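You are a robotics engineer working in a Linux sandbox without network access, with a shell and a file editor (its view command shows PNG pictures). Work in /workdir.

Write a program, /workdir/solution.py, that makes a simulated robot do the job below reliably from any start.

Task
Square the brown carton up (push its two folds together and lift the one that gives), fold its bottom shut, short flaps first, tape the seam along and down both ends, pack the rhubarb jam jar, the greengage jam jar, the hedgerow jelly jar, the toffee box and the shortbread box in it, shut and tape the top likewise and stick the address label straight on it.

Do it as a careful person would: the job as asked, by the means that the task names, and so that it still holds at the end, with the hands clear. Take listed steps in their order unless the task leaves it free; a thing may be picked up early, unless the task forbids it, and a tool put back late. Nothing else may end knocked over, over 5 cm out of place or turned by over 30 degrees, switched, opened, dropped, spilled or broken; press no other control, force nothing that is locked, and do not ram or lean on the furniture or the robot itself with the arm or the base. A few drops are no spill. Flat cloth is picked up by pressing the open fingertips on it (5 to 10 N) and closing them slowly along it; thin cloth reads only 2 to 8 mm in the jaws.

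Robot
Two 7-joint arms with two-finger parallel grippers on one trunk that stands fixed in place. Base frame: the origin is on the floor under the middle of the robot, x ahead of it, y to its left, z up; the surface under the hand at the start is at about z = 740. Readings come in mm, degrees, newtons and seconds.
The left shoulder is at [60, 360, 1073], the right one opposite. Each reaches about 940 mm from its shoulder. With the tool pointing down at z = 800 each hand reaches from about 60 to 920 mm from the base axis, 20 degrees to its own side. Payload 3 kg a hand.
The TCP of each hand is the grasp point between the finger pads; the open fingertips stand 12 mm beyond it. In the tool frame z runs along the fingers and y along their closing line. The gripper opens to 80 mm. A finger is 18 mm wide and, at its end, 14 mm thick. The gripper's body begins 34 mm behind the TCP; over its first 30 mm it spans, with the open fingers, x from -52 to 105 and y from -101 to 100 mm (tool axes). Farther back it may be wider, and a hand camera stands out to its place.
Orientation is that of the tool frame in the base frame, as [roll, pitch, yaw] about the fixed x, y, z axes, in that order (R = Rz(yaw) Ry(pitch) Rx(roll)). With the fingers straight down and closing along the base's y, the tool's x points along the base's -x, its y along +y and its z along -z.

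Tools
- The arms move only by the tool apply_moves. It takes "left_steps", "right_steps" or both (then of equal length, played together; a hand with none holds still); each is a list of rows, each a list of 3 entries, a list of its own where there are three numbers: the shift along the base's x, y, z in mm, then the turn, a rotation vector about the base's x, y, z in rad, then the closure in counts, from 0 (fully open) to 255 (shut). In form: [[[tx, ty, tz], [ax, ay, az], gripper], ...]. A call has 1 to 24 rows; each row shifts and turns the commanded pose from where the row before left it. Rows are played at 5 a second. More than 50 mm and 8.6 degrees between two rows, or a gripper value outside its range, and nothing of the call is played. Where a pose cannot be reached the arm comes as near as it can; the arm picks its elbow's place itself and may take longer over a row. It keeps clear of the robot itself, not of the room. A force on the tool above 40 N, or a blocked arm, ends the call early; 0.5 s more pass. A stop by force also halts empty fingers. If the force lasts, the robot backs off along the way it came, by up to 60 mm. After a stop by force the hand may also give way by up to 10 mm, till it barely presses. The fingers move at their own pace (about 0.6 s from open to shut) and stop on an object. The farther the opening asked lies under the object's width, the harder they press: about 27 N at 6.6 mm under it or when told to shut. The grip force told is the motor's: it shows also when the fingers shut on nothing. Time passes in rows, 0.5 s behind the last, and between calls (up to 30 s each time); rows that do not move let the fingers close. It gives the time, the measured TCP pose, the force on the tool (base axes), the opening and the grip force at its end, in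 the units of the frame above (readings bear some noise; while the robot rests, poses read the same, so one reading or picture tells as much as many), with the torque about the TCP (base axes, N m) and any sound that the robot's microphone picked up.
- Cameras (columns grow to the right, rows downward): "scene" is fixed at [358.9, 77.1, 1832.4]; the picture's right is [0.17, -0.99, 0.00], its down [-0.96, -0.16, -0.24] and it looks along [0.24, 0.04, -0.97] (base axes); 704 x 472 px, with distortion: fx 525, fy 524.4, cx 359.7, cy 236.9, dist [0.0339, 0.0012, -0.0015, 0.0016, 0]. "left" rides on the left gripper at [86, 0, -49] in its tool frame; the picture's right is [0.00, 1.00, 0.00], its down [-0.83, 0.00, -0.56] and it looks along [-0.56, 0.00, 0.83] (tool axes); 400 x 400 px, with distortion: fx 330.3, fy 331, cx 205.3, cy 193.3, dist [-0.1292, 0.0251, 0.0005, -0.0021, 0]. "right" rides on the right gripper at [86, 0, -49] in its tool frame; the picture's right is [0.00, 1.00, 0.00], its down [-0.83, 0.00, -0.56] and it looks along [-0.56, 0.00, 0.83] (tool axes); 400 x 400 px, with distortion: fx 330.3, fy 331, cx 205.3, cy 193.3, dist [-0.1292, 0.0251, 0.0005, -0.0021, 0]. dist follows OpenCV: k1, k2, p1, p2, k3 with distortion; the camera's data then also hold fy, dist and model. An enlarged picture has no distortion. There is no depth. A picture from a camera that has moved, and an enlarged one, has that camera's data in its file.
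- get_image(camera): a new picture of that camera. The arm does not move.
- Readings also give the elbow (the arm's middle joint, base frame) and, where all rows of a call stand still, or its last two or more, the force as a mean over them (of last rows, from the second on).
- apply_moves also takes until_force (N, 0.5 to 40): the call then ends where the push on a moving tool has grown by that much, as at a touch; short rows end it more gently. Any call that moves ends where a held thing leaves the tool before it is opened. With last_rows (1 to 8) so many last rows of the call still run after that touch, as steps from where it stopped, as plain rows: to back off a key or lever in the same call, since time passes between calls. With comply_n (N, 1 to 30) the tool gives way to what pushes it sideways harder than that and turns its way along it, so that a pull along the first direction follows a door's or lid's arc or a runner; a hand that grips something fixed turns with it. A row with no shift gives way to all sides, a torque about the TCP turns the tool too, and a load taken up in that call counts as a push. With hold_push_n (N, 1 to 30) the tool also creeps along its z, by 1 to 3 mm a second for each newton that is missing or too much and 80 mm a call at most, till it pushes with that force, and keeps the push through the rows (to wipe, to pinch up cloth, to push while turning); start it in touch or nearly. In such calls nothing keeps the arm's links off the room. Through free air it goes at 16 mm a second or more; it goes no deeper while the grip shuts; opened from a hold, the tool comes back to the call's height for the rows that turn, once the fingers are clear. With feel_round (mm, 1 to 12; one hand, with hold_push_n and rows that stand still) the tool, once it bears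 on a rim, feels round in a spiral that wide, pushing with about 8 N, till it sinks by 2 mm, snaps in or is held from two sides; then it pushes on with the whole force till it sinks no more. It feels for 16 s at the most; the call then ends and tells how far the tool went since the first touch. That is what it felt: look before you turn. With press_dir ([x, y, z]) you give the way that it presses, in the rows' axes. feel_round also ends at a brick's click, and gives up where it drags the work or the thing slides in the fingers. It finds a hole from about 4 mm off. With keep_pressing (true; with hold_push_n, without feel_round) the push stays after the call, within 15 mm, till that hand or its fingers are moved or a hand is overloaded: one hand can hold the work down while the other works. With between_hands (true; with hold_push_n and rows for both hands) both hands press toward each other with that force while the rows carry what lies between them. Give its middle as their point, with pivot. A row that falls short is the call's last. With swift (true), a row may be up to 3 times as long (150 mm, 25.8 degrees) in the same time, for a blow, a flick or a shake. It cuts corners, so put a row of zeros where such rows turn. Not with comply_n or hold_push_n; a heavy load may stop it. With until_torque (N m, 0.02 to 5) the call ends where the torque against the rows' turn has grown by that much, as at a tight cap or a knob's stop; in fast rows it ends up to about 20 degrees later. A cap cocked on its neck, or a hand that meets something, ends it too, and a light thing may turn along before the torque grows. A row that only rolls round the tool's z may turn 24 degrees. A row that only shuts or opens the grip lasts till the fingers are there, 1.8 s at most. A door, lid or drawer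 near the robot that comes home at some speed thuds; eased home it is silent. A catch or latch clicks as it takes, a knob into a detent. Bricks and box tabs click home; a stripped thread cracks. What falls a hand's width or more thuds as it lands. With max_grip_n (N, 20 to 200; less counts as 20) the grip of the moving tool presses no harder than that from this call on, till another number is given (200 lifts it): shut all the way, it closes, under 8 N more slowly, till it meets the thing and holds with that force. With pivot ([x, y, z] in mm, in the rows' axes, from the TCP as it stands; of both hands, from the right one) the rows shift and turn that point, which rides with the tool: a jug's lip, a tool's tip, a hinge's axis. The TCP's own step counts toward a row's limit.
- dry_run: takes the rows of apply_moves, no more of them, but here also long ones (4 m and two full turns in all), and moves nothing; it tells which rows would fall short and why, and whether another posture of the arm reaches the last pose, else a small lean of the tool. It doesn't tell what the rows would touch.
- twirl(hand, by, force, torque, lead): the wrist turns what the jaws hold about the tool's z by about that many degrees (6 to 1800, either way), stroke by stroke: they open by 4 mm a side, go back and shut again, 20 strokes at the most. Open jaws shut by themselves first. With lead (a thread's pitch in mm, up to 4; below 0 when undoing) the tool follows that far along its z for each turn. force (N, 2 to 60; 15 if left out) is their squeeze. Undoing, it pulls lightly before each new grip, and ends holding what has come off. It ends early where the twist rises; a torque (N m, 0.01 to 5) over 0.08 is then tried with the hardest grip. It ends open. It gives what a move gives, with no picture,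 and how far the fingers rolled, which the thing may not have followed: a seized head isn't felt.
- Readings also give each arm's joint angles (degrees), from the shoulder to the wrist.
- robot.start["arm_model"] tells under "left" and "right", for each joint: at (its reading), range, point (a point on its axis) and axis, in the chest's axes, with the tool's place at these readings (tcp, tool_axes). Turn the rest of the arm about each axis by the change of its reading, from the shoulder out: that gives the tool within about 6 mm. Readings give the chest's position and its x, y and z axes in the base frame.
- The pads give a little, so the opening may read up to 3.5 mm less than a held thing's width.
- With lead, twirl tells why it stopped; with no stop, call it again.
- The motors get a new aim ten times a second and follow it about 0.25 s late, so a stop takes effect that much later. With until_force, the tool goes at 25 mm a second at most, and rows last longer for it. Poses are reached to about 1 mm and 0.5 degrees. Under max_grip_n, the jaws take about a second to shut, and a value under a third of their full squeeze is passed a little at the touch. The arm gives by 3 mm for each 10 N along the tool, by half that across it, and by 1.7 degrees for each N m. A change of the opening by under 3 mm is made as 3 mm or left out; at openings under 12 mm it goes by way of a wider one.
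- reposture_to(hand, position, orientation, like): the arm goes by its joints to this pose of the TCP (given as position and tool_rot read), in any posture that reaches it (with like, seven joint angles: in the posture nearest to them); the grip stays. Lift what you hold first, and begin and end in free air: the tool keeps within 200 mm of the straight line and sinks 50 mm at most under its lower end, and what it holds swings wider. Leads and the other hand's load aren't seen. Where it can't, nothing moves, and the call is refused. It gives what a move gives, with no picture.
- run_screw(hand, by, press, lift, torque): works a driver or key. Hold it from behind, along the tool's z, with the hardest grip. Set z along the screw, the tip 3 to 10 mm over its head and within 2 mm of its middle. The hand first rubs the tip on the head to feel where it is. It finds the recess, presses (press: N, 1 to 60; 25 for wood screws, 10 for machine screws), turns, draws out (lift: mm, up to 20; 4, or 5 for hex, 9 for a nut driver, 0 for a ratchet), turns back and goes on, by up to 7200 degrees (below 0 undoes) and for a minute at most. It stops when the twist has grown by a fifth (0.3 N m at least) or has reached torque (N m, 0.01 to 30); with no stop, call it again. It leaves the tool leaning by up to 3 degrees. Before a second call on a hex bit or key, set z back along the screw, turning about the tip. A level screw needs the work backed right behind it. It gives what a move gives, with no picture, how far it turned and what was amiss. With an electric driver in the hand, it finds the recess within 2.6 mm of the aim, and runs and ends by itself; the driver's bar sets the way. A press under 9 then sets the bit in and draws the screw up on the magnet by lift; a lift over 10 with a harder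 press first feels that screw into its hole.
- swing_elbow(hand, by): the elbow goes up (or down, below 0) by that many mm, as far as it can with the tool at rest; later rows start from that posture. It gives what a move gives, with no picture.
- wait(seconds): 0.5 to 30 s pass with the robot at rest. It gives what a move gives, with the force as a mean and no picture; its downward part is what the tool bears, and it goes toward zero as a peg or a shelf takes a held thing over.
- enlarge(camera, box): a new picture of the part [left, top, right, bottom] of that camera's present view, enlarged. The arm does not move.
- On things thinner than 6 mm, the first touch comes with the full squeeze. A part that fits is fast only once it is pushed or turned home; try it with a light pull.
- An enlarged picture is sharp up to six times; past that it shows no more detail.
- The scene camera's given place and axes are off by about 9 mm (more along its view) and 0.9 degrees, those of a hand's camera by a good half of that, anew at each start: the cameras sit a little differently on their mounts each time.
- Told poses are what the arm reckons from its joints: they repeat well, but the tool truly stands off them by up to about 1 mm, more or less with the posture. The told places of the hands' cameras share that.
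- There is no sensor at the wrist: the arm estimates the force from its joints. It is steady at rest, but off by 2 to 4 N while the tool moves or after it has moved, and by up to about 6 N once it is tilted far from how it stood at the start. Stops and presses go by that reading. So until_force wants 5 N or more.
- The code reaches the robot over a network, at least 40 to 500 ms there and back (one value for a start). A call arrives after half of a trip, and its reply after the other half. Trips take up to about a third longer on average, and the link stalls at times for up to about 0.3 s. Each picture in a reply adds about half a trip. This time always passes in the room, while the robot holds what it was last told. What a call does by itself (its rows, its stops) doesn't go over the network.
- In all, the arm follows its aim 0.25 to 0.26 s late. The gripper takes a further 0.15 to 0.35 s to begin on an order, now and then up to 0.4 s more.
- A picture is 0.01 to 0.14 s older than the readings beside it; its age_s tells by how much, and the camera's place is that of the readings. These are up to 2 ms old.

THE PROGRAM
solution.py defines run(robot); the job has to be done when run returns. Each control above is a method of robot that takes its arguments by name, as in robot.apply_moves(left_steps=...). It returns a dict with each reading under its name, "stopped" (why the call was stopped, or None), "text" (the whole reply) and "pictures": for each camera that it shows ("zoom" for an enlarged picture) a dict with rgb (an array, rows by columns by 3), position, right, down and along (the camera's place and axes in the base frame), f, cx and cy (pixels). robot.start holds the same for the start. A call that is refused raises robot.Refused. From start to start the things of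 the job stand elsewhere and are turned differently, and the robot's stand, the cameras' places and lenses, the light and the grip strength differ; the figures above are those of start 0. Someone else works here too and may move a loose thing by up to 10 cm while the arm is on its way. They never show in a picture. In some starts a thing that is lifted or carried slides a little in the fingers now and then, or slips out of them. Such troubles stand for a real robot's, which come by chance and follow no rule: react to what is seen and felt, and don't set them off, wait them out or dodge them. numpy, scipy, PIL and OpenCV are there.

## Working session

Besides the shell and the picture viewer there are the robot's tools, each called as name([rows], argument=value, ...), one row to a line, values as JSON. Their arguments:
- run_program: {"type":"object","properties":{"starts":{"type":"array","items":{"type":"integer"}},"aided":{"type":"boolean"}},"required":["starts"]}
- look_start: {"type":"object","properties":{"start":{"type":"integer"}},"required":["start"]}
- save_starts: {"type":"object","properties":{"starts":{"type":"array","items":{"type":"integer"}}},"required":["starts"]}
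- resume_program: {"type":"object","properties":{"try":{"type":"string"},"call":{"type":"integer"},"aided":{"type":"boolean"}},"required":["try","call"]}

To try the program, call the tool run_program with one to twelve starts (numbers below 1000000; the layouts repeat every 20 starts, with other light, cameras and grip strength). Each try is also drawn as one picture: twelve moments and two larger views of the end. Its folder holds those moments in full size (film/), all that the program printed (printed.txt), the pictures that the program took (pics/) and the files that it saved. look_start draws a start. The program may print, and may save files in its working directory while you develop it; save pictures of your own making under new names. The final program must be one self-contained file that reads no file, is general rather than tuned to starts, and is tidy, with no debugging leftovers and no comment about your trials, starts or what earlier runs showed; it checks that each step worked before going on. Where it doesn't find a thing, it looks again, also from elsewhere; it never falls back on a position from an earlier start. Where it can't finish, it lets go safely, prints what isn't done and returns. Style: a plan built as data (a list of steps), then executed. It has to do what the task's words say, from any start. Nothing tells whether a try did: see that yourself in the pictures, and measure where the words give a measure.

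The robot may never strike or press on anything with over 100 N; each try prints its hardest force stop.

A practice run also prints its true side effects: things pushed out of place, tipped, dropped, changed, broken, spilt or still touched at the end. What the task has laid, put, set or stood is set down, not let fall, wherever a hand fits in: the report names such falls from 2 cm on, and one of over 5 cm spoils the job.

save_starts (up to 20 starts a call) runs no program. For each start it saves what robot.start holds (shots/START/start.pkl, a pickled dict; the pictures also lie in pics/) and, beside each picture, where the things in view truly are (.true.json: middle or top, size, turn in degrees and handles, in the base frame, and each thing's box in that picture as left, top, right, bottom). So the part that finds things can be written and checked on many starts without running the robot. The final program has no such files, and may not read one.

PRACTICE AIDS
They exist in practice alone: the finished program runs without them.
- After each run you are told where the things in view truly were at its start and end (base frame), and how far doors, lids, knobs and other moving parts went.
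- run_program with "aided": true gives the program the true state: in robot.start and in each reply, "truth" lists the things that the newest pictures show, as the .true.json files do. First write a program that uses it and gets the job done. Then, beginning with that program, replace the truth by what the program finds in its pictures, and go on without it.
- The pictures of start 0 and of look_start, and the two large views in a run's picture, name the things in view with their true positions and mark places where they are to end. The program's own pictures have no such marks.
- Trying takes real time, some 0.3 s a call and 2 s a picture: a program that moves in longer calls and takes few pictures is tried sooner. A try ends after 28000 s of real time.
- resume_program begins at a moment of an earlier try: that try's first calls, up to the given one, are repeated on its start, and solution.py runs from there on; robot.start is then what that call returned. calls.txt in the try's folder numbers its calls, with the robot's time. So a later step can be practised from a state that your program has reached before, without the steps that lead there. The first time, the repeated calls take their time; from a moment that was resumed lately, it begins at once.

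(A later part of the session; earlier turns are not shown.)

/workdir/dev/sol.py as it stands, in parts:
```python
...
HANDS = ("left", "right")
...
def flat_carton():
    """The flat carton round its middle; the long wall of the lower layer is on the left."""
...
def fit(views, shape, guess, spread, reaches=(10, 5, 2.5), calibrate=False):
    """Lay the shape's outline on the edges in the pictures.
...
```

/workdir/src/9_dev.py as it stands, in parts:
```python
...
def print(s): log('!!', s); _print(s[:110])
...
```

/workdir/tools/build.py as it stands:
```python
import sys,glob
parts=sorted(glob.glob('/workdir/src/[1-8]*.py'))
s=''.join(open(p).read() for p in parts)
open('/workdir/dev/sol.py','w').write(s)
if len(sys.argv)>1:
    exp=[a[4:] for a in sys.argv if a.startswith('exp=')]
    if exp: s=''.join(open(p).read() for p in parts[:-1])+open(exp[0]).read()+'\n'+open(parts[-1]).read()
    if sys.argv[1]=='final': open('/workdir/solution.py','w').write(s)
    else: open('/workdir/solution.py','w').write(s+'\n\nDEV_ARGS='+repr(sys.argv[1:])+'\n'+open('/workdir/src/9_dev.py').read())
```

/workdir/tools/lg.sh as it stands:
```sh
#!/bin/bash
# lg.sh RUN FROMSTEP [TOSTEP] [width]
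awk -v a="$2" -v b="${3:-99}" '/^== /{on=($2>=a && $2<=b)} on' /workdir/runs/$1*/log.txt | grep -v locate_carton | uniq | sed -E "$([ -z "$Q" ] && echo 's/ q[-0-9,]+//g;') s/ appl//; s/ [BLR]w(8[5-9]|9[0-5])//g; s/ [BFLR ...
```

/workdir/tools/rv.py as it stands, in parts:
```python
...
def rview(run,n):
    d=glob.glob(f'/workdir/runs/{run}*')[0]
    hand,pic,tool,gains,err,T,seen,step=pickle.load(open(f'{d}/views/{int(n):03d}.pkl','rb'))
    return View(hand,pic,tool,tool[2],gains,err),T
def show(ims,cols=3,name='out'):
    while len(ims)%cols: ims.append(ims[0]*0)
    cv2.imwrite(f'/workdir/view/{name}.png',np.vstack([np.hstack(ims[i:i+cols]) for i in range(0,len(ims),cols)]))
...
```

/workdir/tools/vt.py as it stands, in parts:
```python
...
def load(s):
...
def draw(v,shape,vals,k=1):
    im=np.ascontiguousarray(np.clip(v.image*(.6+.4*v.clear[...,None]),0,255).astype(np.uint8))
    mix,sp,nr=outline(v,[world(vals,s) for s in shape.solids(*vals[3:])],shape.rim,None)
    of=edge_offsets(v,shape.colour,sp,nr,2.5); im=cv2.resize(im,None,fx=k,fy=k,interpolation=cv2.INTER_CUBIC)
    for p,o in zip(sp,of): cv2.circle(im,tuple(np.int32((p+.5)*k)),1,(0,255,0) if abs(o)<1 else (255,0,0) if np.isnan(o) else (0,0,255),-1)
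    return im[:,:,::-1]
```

```bash
cd /workdir; cat src/70_tape.py
```

```text
# ------------------------------------------------------------------ tape and label

GRIP = np.array([-37.0, -16, 29])           # where the gun is held, in its frame as it lies
HANDLE, ROLLER_RADIUS = 22, 12.5
LEVER = np.array([180.0, -34, 0])           # from the grip to the roller
SHUT_FLAPS = (90, 90, 90, 90)
TAILS = {BOTTOM_UP: 54, UPRIGHT: 47}        # how far the tape runs down each end

# The right arm's joints, elbow out, for pointing ahead at the feeder and over the carton.
PEELING, LAYING = [-80, 45, 60, 145, -135, 35, -10], [-10, 40, 60, 120, -100, 55, 28]


def off_the_feeder(job, place):
    """The nearest place for the gun at which the wide hand that takes it clears the label's feeder."""
    feeder = world(job.label, border(60, 60, FEEDER, 10) + 26 * X)
    places = [place + [0, shift, 0] for shift in span(0, 90, 5)]
    return next((one for one in places if clearance(at(one, Pose(GRIP, down(), OPEN)), feeder) > 12), place)


def grip_handle(job, height):
    """Close the right hand on the gun's handle, this much higher than for carrying it."""
    arms, grasp = job.arms, at(job.gun, Pose(GRIP + height * Z, down(), OPEN))
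    try:
        arms.drive("right", [raised(grasp, 75)])
        arms.drive("right", [grasp], until_force=20)
        require(abs(arms.grip("right", SHUT) - HANDLE) < 3, "the gun's handle is not between the fingers")
    except Trouble:
        arms.drive("right", [opened(arms.aim["right"], OPEN), raised(grasp, 180)], step=20)
        raise
    if job.gun_home is None:
        job.gun_home = job.gun.copy()
    return grasp


def slide_gun(job, place):
    """Draw the gun over the table by the upper edge of its handle, with the hand above the feeder."""
    if apart(place, job.gun) > 1:
        grip_handle(job, 17)
        job.arms.drive("right", [Pose(GRIP + 17 * Z, down(), SHUT)], place, step=10)
        job.arms.grip("right", OPEN)
        job.gun = place.copy()


def take_gun(job):
    """Find the gun and close the right hand on its handle."""
    for _ in range(4):
        last = job.gun
        job.arms.travel(220, last, right=Pose(GRIP + 150 * Z, down(), OPEN))
        job.gun = pinpoint(job, "right", "tape gun", tape_gun(), last)[0]
        if near(job.gun, last, 20, 12):
            break
    slide_gun(job, off_the_feeder(job, job.gun))
    job.held = Held("right", grip_handle(job, 0), job.gun)


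def gun_axes(lean):
    """The upright gun: nose down at lean 0, nose ahead at 90, the roll on the far or upper side."""
    return np.column_stack([[sin(lean), 0, -cos(lean)], [cos(lean), 0, sin(lean)], -Y])


def carry_gun(job, path):
    job.arms.drive("right", path, step=30, sweep=6, rest=2)
    if job.arms.measured("right").opening < HANDLE - 6:
        raise Slipped("the gun has slipped out")


def tape_seam(job, attempt, hinge):
    """Roll the tape up the far end, along the seam and down the near end, and cut it there."""
    arms, top = job.arms, hinge + CARD / 2
    if not job.anchor:
        locate_carton(job, standing_carton(hinge, SHUT_FLAPS), SHUT_FLAPS)
        arms.travel(hinge + 130, job.carton, left=astride(hinge + 85), right=Pose(np.array([0, -300, 330.0]), down(70), OPEN))
    hold_shut(job, hinge, 4)
    expect_flaps(job, hinge, SHUT_FLAPS, "the flaps are not shut", hands=["right"])
    take_gun(job)
    carton, lever, tail = job.carton, LEVER.copy(), TAILS[hinge]

    def rolling(x, z, facing, lean, press=0, gap=0):
        """The roller on the point x, z (from the top) of a face, set deeper by what arm and grip give."""
        normal, gun = np.array([cos(facing), 0, sin(facing)]), gun_axes(lean)
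        sideways = np.cross(gun[:, 2], unit(gun @ lever))
        give = 0.45 * normal + 1.05 * sideways * (sideways @ normal)
        roller = [x, 0, top + z] + normal * (ROLLER_RADIUS + gap) - press * give
        return at(carton, Pose(roller - gun @ lever, gun @ down(), SHUT))

    def roll(*points, step=4, sweep=3):
        arms.drive("right", [rolling(*point) for point in points], step=step, sweep=sweep, rest=2)

    def bear_on(x, z, facing, lean, press):
        """Step toward a face till the roller comes no nearer, learn where it sits in the grip, and press."""
        normal, last = np.array([cos(facing), 0, sin(facing)]), np.inf
        for gap in span(4, -20, 4):
            roll((x, z, facing, lean, 0, gap))
            hand = arms.measured("right")
            height = (local(carton, hand.p + hand.R @ down() @ lever) - [x, 0, top + z]) @ normal
            if last - height < 2:
                lever[:] -= (height - ROLLER_RADIUS + 1) * (normal @ gun_axes(lean))
                return roll((x, z, facing, lean, press))
            last = height
        raise Trouble("the roller does not meet the carton where it should")

    lifted = opened(moved(arms.aim["right"], 100 * Z), SHUT)
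    carry_gun(job, [lifted, Pose(raised(lifted, 280).p + 30 * Y, gun_axes(90) @ down(), SHUT),
                    at(carton, Pose(np.array([160, -225, top + 200]), gun_axes(20) @ down(), SHUT)),
                    rolling(OUTER_L, 40, 0, -5, gap=18), rolling(OUTER_L, -tail, 0, -5, gap=12)])
    arms.sounds.clear()
    bear_on(OUTER_L, -tail, 0, -5, 8)
    roll((OUTER_L, -8, 0, -5, 7), step=6)
    roll((OUTER_L, -4, 0, -5, 0, 1), *((OUTER_L, 0, facing, -3, 0, 2) for facing in (0, 30, 60, 90)), (110, 0, 90, 0, 0, 3))
    bear_on(108, 0, 90, 0, 10)
    roll((40, 0, 90, 0, 10), step=6)
    require(any("rip" in sound for sound in arms.sounds), "the tape does not unroll")

    beside, job.anchor = flap_pose(Y, HALF_W, hinge, 90, 18, 50), None
    arms.drive("left", [astride(top + 18), moved(astride(top + 48), 60 * Y),
                        Pose(np.array([-40, 140, top + 70]), down(-90), OPEN), moved(beside, 30 * Z), moved(beside, 3 * Z)],
               carton, step=20)
    arms.drive("left", [moved(beside, -7 * Z)], carton, step=3, rest=2)

    roll((-30, 0, 90, 20, 10), (-105, 0, 90, 62, 6), step=8)
    roll((-114, 0, 90, 65, 6), (-115, 0, 115, 68, 4), (-117, -2, 140, 70, 1), (-OUTER_L, -4, 160, 72, 0, 1),
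         (-OUTER_L, -6, 180, 75, 0, 1.5), (-OUTER_L, -12, 180, 75, 0, 4))
    arms.drive("left", [moved(beside, 35 * Z), astride(top + 40, 45, 70), astride(top + 4, 45, 70)], carton, step=20)
    arms.drive("left", [astride(top - 10, 45, 70)], carton, step=3, rest=2)
    bear_on(-OUTER_L, -12, 180, 75, 11)
    roll((-OUTER_L, -tail, 180, 72, 11), step=6)
    arms.sounds.clear()
    for lean in (42, 36, 30):
        roll((-OUTER_L, -tail, 180, lean, 7), step=6, sweep=2)
        if "".join(arms.sounds).endswith("snap"):
            break
    else:
        raise Trouble("the blade does not cut the tape")
    roll((-OUTER_L, -tail, 180, lean, 0, 35), step=6)
    roll((-OUTER_L, -20, 180, 45, 0, 45), (-OUTER_L, 90, 180, 45, 0, 45), step=10)
    arms.drive("left", [astride(top + 50, 45, 70), Pose(np.array([0, 260, top + 160]), down(-45), OPEN)], carton, step=20)


def put_gun_back(job, attempt, hinge):
    """Lay the gun down where it was taken from."""
    arms, place = job.arms, off_the_feeder(job, job.gun_home)
    rest = at(place, Pose(GRIP, down(), SHUT))
    if job.held:
        way = [at(job.carton, Pose(np.array([-60, -230, hinge + 190.0]), gun_axes(90) @ down(), SHUT)), raised(rest, 210)]
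    else:
        take_gun(job)
        way = [raised(opened(arms.aim["right"], SHUT), 130), raised(rest, 130)]
    carry_gun(job, way + [moved(rest, 35 * Z)])
    arms.set_down("right", moved(rest, Z))
    job.gun, job.held = place, None
    arms.grip("right", OPEN)
    slide_gun(job, job.gun_home)
    arms.drive("right", [raised(arms.aim["right"], 180)])
    job.gun = pinpoint(job, "right", "tape gun", tape_gun(), job.gun_home)[0]
    require(near(job.gun, job.gun_home, 25, 15), "the gun does not lie in its place")
    job.gun_home = None


def check_tape(job, attempt, hinge):
    """With both hands off, the flaps have to stay shut, and tape has to show along the seam and down both ends."""
    arms, top = job.arms, hinge + CARD / 2
    expect_flaps(job, hinge, SHUT_FLAPS, "the tape does not hold the flaps shut", 12)
    arms.reposture("right", aside("right"))
    for end, azimuth in ((-1, 0), (1, 180)):
        arms.travel(top + 120, job.carton, left=camera_pose([end * OUTER_L, 0, top], azimuth, 36, 220))
        view = arms.look("left")
        for line in (lattice(end * span(0, 110, 10), [0], [top]), lattice([end * OUTER_L], [0], top - span(10, 40, 5))):
            stripes = world(job.carton, line + lattice([0], [-8, 8, -45, 45], [0])[:, None])
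            logs = np.log(pick(view.image, view.project(stripes)) + 4)
            contrast = np.linalg.norm(logs[:2].mean(0) - logs[2:].mean(0), axis=1)
            require(np.sort(contrast)[1] > 0.09, "the tape does not run the whole way")


def label_pose(x, z, pitch, opening):
    """The right hand pointing ahead and down by the pitch, one finger over the other."""
    return Pose(np.array([x, 0, z], float), turn(Y, pitch - 90) @ down(90), opening)


def peel_label(job, attempt):
    """Take the label by its free end and peel it off the feeder."""
    arms = job.arms
    for _ in range(3):
        last = job.label
        arms.travel(280, left=aside("left"), right=camera_pose(world(last, FEEDER * Z), 90, 11, 240))
        view = arms.look("right")
        guess = search([view], label_feeder(), around(last, 120, 4), span(-30, 30, 3))[0]
        job.label, quality = fit([view], address_label(FEEDER), guess, [15, 15, 6], (5, 2.5))
        if near(job.label, last, 25, 20):
            break
    require(quality[0] > 0.6, "the label is not on its feeder")
    arms.reposture("right", at(job.label, label_pose(0, 240, 50, 50)), PEELING)
    arms.drive("right", [label_pose(x, z, 50, 50) for x, z in ((-20, 180), (-72, 130), (-72, 89), (-45, 89))],
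               job.label, step=12, rest=2)
    arms.drive("right", [label_pose(-37, 111, 50, 50)], job.label, step=5, rest=1)
    arms.grip("right", SHUT, max_grip_n=20)
    arms.drive("right", [label_pose(-20, 159, 50, SHUT), label_pose(-10, 229, 50, SHUT)], job.label, step=8, rest=1)
    view = arms.look("right")


def label_place(job):
    """The middle of the right flap."""
    return np.array([*world(job.carton, -38 * Y)[:2], job.carton[2]])


def lay_label(job, attempt):
    """Lower the hanging label lengthwise on the right flap till it lies flat, and let go."""
    arms, flap, top = job.arms, label_place(job), UPRIGHT + CARD / 2
    arms.drive("right", [moved(raised(arms.aim["right"], 290), 20 * X)])
    arms.reposture("right", at(flap, label_pose(-27, 290, 40, SHUT)), LAYING)
    arms.drive("right", [label_pose(-27, top + 80, 40, SHUT)], flap, step=20, rest=2)
    arms.drive("right", [label_pose(x, top + z, pitch, SHUT) for x, z, pitch in ((-27, 68, 40), (-40, 48, 45), (-47, 30, 50))],
               flap, step=4, rest=1)
    arms.grip("right", 12)
    arms.drive("right", [label_pose(-70, top + 30, 50, 12)], flap, step=3, rest=1)
    arms.drive("right", [label_pose(-90, top + 90, 50, 12)], flap, step=10)


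def press_label(job, attempt):
    """Press the label down at both ends and in the middle."""
    arms, flap = job.arms, label_place(job)
    for x in (38, 0, -38):
        press = Pose(np.array([x, 0, UPRIGHT + CARD / 2 + 9]), turn(X, 10) @ down(90), 8)
        arms.drive("right", [moved(press, 25 * Z)], flap, step=20)
        arms.drive("right", [press], flap, step=5, rest=3)
        arms.drive("right", [moved(press, 25 * Z)], flap, step=10)


def check_label(job, attempt):
    """The label has to show on the flap, in line with the carton."""
    arms, aimed, top = job.arms, label_place(job), UPRIGHT + CARD / 2
    arms.travel(260, right=camera_pose(world(aimed, top * Z), 90, 20 - 8 * attempt, 260))
    view = arms.look("right")
    guess = search([view], address_label(top), around(aimed, 40, 3))[0]
    place, quality = fit([view], address_label(top), guess, [15, 15, 6], (5, 2.5))
    require(quality[0] > 0.5 and near(place, aimed, 25, 6), "the label is not straight on the carton")
```

```bash
cd /workdir; cat runs/069_start49/log.txt | cut -c1-260 | head -60; cat tools/rv.py; cat tools/vt.py; cat /tmp/ev2.py
```

```text
== 0 survey the table @0 t=0 
1 overlook:641 appl |l 423,250,583 F1,0,-0 w80 q4,-14,8,94,7,120,14 |r 423,-250,583 F-3,1,-2 w80 q22,-14,-7,94,4,120,17 (412,74,742 y-88.0 t0)   
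4 overlook:641 appl |l 522,251,535 F1,0,-2 w80 q3,-11,8,100,3,95,12 |r 523,-250,534 F-0,1,0 w80 q21,-11,-7,100,-0,95,14   
   est [413.7 -11.1   0. ] goods {}
== 1 calibrate the cameras @6 t=5 
7 calibrate:661 repo |l 450,450,410 F2,-1,-1 w80 q-15,-29,2,136,1,73,-14   
8 calibrate:661 repo |r 450,-451,410 F1,2,0 w80 q-15,-29,2,136,1,73,-14   
9 calibrate:665 appl |l 354,-12,315 F-0,0,-1 w80 q6,-8,41,126,16,72,39 Bw178  
11 calibrate:665 appl |l 414,69,319 F-0,-1,-0 w80 q7,-12,34,130,-3,68,-49 Bw178  
13 calibrate:665 appl |l 415,-10,329 F2,1,-1 w80 q3,-10,36,130,36,58,82 (412,74,742 y-88.0 t0) Bw178  
14 calibrate:665 appl |l 414,-13,304 F0,-1,1 w80 q3,-9,37,134,38,51,86 (412,74,742 y-88.0 t0) Bw178  
16 calibrate:667 appl |l 451,452,410 F0,-1,0 w80 q-10,-28,-3,135,-2,73,-12   
17 calibrate:665 appl |r 352,-10,315 F-2,1,-1 w80 q4,-11,40,129,18,72,35 Bw178  
19 calibrate:665 appl |r 413,-91,319 F0,-0,1 w80 q10,-14,30,133,-3,67,-51 Bw178  
21 calibrate:665 appl |r 413,-13,329 F-2,-1,-0 w80 q-0,-13,36,133,38,60,78 Bw178  
22 calibrate:665 appl |r 413,-8,304 F-2,1,2 w80 q0,-12,37,136,41,53,82 Bw178  
24 calibrate:667 appl |r 450,-452,410 F-2,1,0 w80 q-11,-28,-2,135,-1,73,-13   
   fit card [413.7 -11.1   0. ] -> [414.5  -7.4   2.1   1.9  -0.8  12.    0.2   0.5  -0.2  -3.5  -1.3 -10.   -0.7   0.9  -0.4] [ 85  45  80  90  96  91  86  97 100  99]
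!! calibrate the cameras: the carton's outline does not match in all views
   est [414.5  -7.4   2.1] goods {}
== 1 calibrate the cameras @24 t=46 AGAIN
25 calibrate:661 repo |l 450,450,410 F0,-1,-0 w80 q-15,-29,2,136,1,73,-14   
26 calibrate:661 repo |r 450,-450,410 F-2,-0,-0 w80 q-14,-29,1,136,0,73,-14   
27 calibrate:665 appl |l 357,13,315 F2,-1,-1 w80 q8,-8,37,127,12,74,20 Bw178  
29 calibrate:665 appl |l 441,68,319 F0,-0,-0 w80 q12,-9,29,129,-8,64,-67 Bw178  
31 calibrate:665 appl |l 415,-6,329 F1,0,0 w80 q9,-5,28,125,30,66,67 (412,74,742 y-88.0 t0) Bw178  
32 calibrate:665 appl |l 412,-9,304 F-0,0,1 w80 q10,-5,29,129,32,60,71 (412,74,742 y-88.0 t0) Bw178  
34 calibrate:667 appl |l 450,451,409 F0,-2,-1 w80 q-8,-29,-4,136,-2,73,-12   
35 calibrate:665 appl |r 357,-29,315 F-0,1,0 w80 q8,-11,36,129,12,74,18 Bw178  
37 calibrate:665 appl |r 441,-83,319 F0,0,2 w80 q12,-11,27,131,-7,63,-68 Bw178  
39 calibrate:665 appl |r 414,-10,329 F-1,-1,-0 w80 q8,-7,28,126,30,67,66 Bw178  
40 calibrate:665 appl |r 413,-6,304 F-4,1,0 w80 q8,-6,29,130,32,61,70 Bw178  
42 calibrate:667 appl |r 450,-452,410 F0,0,1 w80 q-9,-29,-3,136,-2,73,-11   
   fit card [414.5  -7.4   0. ] -> [414.5  -7.5   2.2   4.4   0.4  12.    0.3   0.2  -0.2  -2.6  -2.  -10.1  -0.8   0.8  -0.5] [ 81  42  82  97  96  91  84  96 100  99]
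!! calibrate the cameras: the carton's outline does not match in all views
   est [414.5  -7.5   2.2] goods {}
43 clear_hands:1515 appl |l 450,401,370 F0,0,0 w80 q2,-29,-8,142,-4,68,-48 |r 450,-402,370 F0,1,1 w80 q2,-29,-7,142,-4,68,-48   
!! Not done: calibrate the cameras; find the things; tell the goods apart; clear the work spot; slide the carton to the work spot; square the carton up; stand it bottom up; fold the short bottom flaps; swing the seam into line; fold the long bottom flaps; tape
import sys,glob; sys.path.insert(0,'/workdir/tools')
from vt import *
def rview(run,n):
    d=glob.glob(f'/workdir/runs/{run}*')[0]
    hand,pic,tool,gains,err,T,seen,step=pickle.load(open(f'{d}/views/{int(n):03d}.pkl','rb'))
    return View(hand,pic,tool,tool[2],gains,err),T
def show(ims,cols=3,name='out'):
    while len(ims)%cols: ims.append(ims[0]*0)
    cv2.imwrite(f'/workdir/view/{name}.png',np.vstack([np.hstack(ims[i:i+cols]) for i in range(0,len(ims),cols)]))
def raw(v): return np.ascontiguousarray(np.clip(v.image,0,255).astype(np.uint8)[:,:,::-1])
if __name__=='__main__': show([raw(rview(sys.argv[1],n)[0]) for n in sys.argv[2:]],min(3,len(sys.argv)-2))
import sys,pickle,time; sys.path.insert(0,'/workdir/dev')
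from sol import *
np.set_printoptions(precision=1,suppress=True,linewidth=200)
def load(s):
    D=lambda n:pickle.load(open(f'/workdir/data/{s}/{n}.pkl','rb'))
    err={h:np.zeros(6) for h in HANDS}; W={h:white_balance(D(f'survey_{h}0')[0]['rgb']) for h in HANDS}
    T=D('truth0')
    def V(n):
        p,tt,r=D(n); h='right' if 'right' in n or n in('gun1','label0') else 'left'
        for t in tt: T[t['name'].replace('brown carton ','')]=t
        return View(h,p,(r[h+'_position']-TABLE,Rotation.from_euler('xyz',r[h+'_tool_rot'],True).as_matrix()),r[h+'_grip_width'],W[h],err)
    return V,T,err
def draw(v,shape,vals,k=1):
    im=np.ascontiguousarray(np.clip(v.image*(.6+.4*v.clear[...,None]),0,255).astype(np.uint8))
    mix,sp,nr=outline(v,[world(vals,s) for s in shape.solids(*vals[3:])],shape.rim,None)
    of=edge_offsets(v,shape.colour,sp,nr,2.5); im=cv2.resize(im,None,fx=k,fy=k,interpolation=cv2.INTER_CUBIC)
    for p,o in zip(sp,of): cv2.circle(im,tuple(np.int32((p+.5)*k)),1,(0,255,0) if abs(o)<1 else (255,0,0) if np.isnan(o) else (0,0,255),-1)
    return im[:,:,::-1]
import sys,os; sys.path.insert(0,'/workdir/tools')
from vt import *
import sol
from multiprocessing import Pool
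cv2.setNumThreads(1)
def ev(a):
    s,rng=a; sol.COLOURS['card']=rng+((1,0,-1),)
    V,T,err=load(s); sv=[V(f'survey_{h}{i}') for i in(0,1) for h in HANDS]; cv=[V(f'cal_{h}{i}') for h in HANDS for i in range(3)]
    f,l=table_edges(sv); spots=lattice(span(f+10,f+560,12),span(l-750,l-200,12))
    g,sc=search(sv,flat_carton(),spots); g=search(cv,flat_carton(),around(g,120,10))[0]
    v,q=fit(cv+sv,flat_carton(),g,[30,30,10],(16,10,5,2.5,2.5),calibrate=True)
    c=T['brown carton']; tp=world((*c['centre'][:2],c['yaw']+90),[0,-80,0])
    return sc,q[:6].min(),*(v[:2]-tp[:2])
S=[s for s in range(20) if os.path.exists(f'/workdir/data/{s}/cal_left0.pkl')]
with Pool(2) as p: R=[np.array(p.map(ev,[(s,r) for s in S])) for r in (((.11,.29),(.16,.42)),((.10,.29),(.09,.44)))]
np.set_printoptions(precision=2)
print(np.column_stack([S,*R]))
```

```bash
cd /workdir; tools/lg.sh 069_start53 6 7 330 | head -70
```

```text
== 6 square the carton up @107 t=215 
108 square_up:1040 |l 500,220,113 F-0,-1,2 w55 |r 500,-165,120 F-2,-0,1 w80 (500,84,742 y-90.0 t0) Bw178 
109 square_up:1041 |l 501,217,16 F1,-1,2 w55 |r 500,-162,25 F-0,1,2 w80 (500,84,742 y-90.0 t0) Bw178 
110 square_up:1042 |l 501,208,13 F-2,20,5 w55 |r 501,-152,22 F-0,-21,1 w80 (500,85,742 y-90.0 t0) Bw178 
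111 square_up:1046 |l 500,218,13 F-1,24,0 w54 |r 502,-132,113 F-2,-26,6 w80 (500,97,769 y-89.0 t13) Bw178 
112 square_up:1049 |l 501,208,13 F-0,32,6 w54 |r 502,-151,22 F-2,-30,0 w80 (501,85,742 y-90.0 t0) Bw177 Lw3 Rw3 
113 square_up:1046 |l 500,211,13 F-1,4,0 w55 |r 500,-122,111 F-1,-3,0 w80 (500,86,743 y-90.0 t0) Bw143 Lw37 Rw37 
114 square_up:1052 |l 501,216,16 F1,2,1 w55 |r 500,-4,177 F-1,-4,-0 w80 (500,85,747 y-89.0 t2) 
115 square_up:1053 |l 500,215,26 F-2,0,0 w55 (501,83,742 y-90.0 t0) 
116 square_up:1055 |l 501,135,25 F-0,3,0 w55 |r 500,-84,178 F-2,-1,0 w80 (500,4,742 y-90.0 t0) 
117 square_up:1056 |r 501,-82,171 F-3,-3,5 w80 (500,4,742 y-90.0 t0) 
118 square_up:1057 |l 500,275,272 F-0,0,1 w55 (501,89,742 y-90.0 t0) Bw146 Lw34 Rw34 
119 overbend:1016 |r 500,32,141 F-1,0,1 w80 (501,89,742 y-90.0 t0) Bw146 Lw34 Rw34 
120 overbend:1017 wait (501,89,742 y-90.0 t0) Bw146 Lw34 Rw34 
121 overbend:1018 |r 500,-96,192 F-1,0,-1 w80 (501,89,742 y-90.0 t0) Bw146 Lw34 Rw34 
 fit card [500. -4.6 0.1 85. ] -> [499.6 -4.2 -0.3 83.3] [23 30]
 fit card [516. 67.4 -4.9 85. ] -> [500.3 85. -0.6 77. ] [52 15]
 fit card [500. -4.6 0.1 85. ] -> [499.1 -1.9 -0.9 81.7] [20 25 7 19]
 fit card [492. 75.4 0.1 85. ] -> [499.9 84.7 -0.3 78. ] [49 12 27 1]
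 fit card [500. -4.6 0.1 85. ] -> [500.7 -3.2 0.2 84.1] [18 30 6 10 15 16]
 fit card [492. 59.4 0.1 85. ] -> [500.4 67.1 0. 85.9] [37 11 17 2 22 14]
!! square the carton up: the carton is not as it should be
 est [500. -4.6 0.1]
== 6 square the carton up @140 t=326 AGAIN
141 square_up:1037 |l 303,158,395 F0,-1,1 w80 |r 303,-167,395 F-1,1,0 w80 (501,89,742 y-90.0 t0) Bw146 Lw34 Rw34 
 fit card [500. -4.6 0.1] -> [501.2 9.9 -0.1] [53 37]
 fit card [500. 3.4 0.1] -> [501.2 9.8 -0.1] [54 37]
 fit card [500. -4.6 0.1] -> [501.3 9.9 -0. ] [53 37 35 19]
 fit card [508. 3.4 0.1] -> [501.3 10. -0. ] [53 37 35 19]
 fit card [500. -4.6 0.1] -> [501.3 10. -0. ] [55 37 36 19 35 26]
 fit card [508. 3.4 0.1] -> [501.3 10.1 -0. ] [54 37 35 19 35 26]
!! square the carton up: the carton is not as it should be
 est [500. -4.6 0.1]
161 clear_hands:1515 |l 450,400,370 F0,-1,1 w80 |r 451,-401,371 F-1,0,-0 w80 (501,89,742 y-90.0 t0) Lw34 Rw34 
!! Not done: square the carton up; stand it bottom up; fold the short bottom flaps; swing the seam into line; fold the long bottom flaps; tape the bottom; put the tape gun back; check the bottom tape; turn the carton upright; spread the top flaps; pack the rhubarb jam jar; pack the greengage jam jar; pack the hedgerow jelly jar;
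```

```bash
cd /workdir; rm -f view/out.png; cat > /tmp/c49.py <<'E'
import sys; sys.path.insert(0,'/workdir/tools')
from rv import *
vs=[rview('069_start49',n)[0] for n in (10,12,15,18,20,23)]
sv=[rview('069_start49',n)[0] for n in (2,3,5,6)]
err=vs[0].mount_error
for v in vs+sv: v.mount_error=err
val,q=fit(vs+sv,flat_carton(),[413.7,-11.1,0],[30,30,10],(16,10,5,2.5,2.5),calibrate=True)
print(val,q)
err.update(zip(HANDS,val[3:].reshape(2,6)))
show([draw(v,flat_carton(),val[:3]) for v in vs])
E
python3 tools/build.py; python3 /tmp/c49.py; python3 - <<'E'
import json,glob
for s in (49,):
    import pickle
    r=pickle.load(open('/workdir/runs/069_start49/views/010.pkl','rb'))
    print(r[5]['brown carton'], r[3])
E
```

```text
[414.5  -7.4   2.1   2.   -0.7  12.    0.2   0.5  -0.2  -3.5  -1.3 -10.   -0.7   0.9  -0.4] [0.8 0.4 0.8 0.9 1.  0.9 0.8 1.  1.  1. ]
{'name': 'brown carton', 'centre': [412.0, 74.0, 742.0], 'size': [230.0, 101.0, 4.0], 'yaw': -88.0, 'tilt': 0, 'foot_top_z': [740.0, 743.0]} [0.9471403 0.9831565 1.0786812]
```

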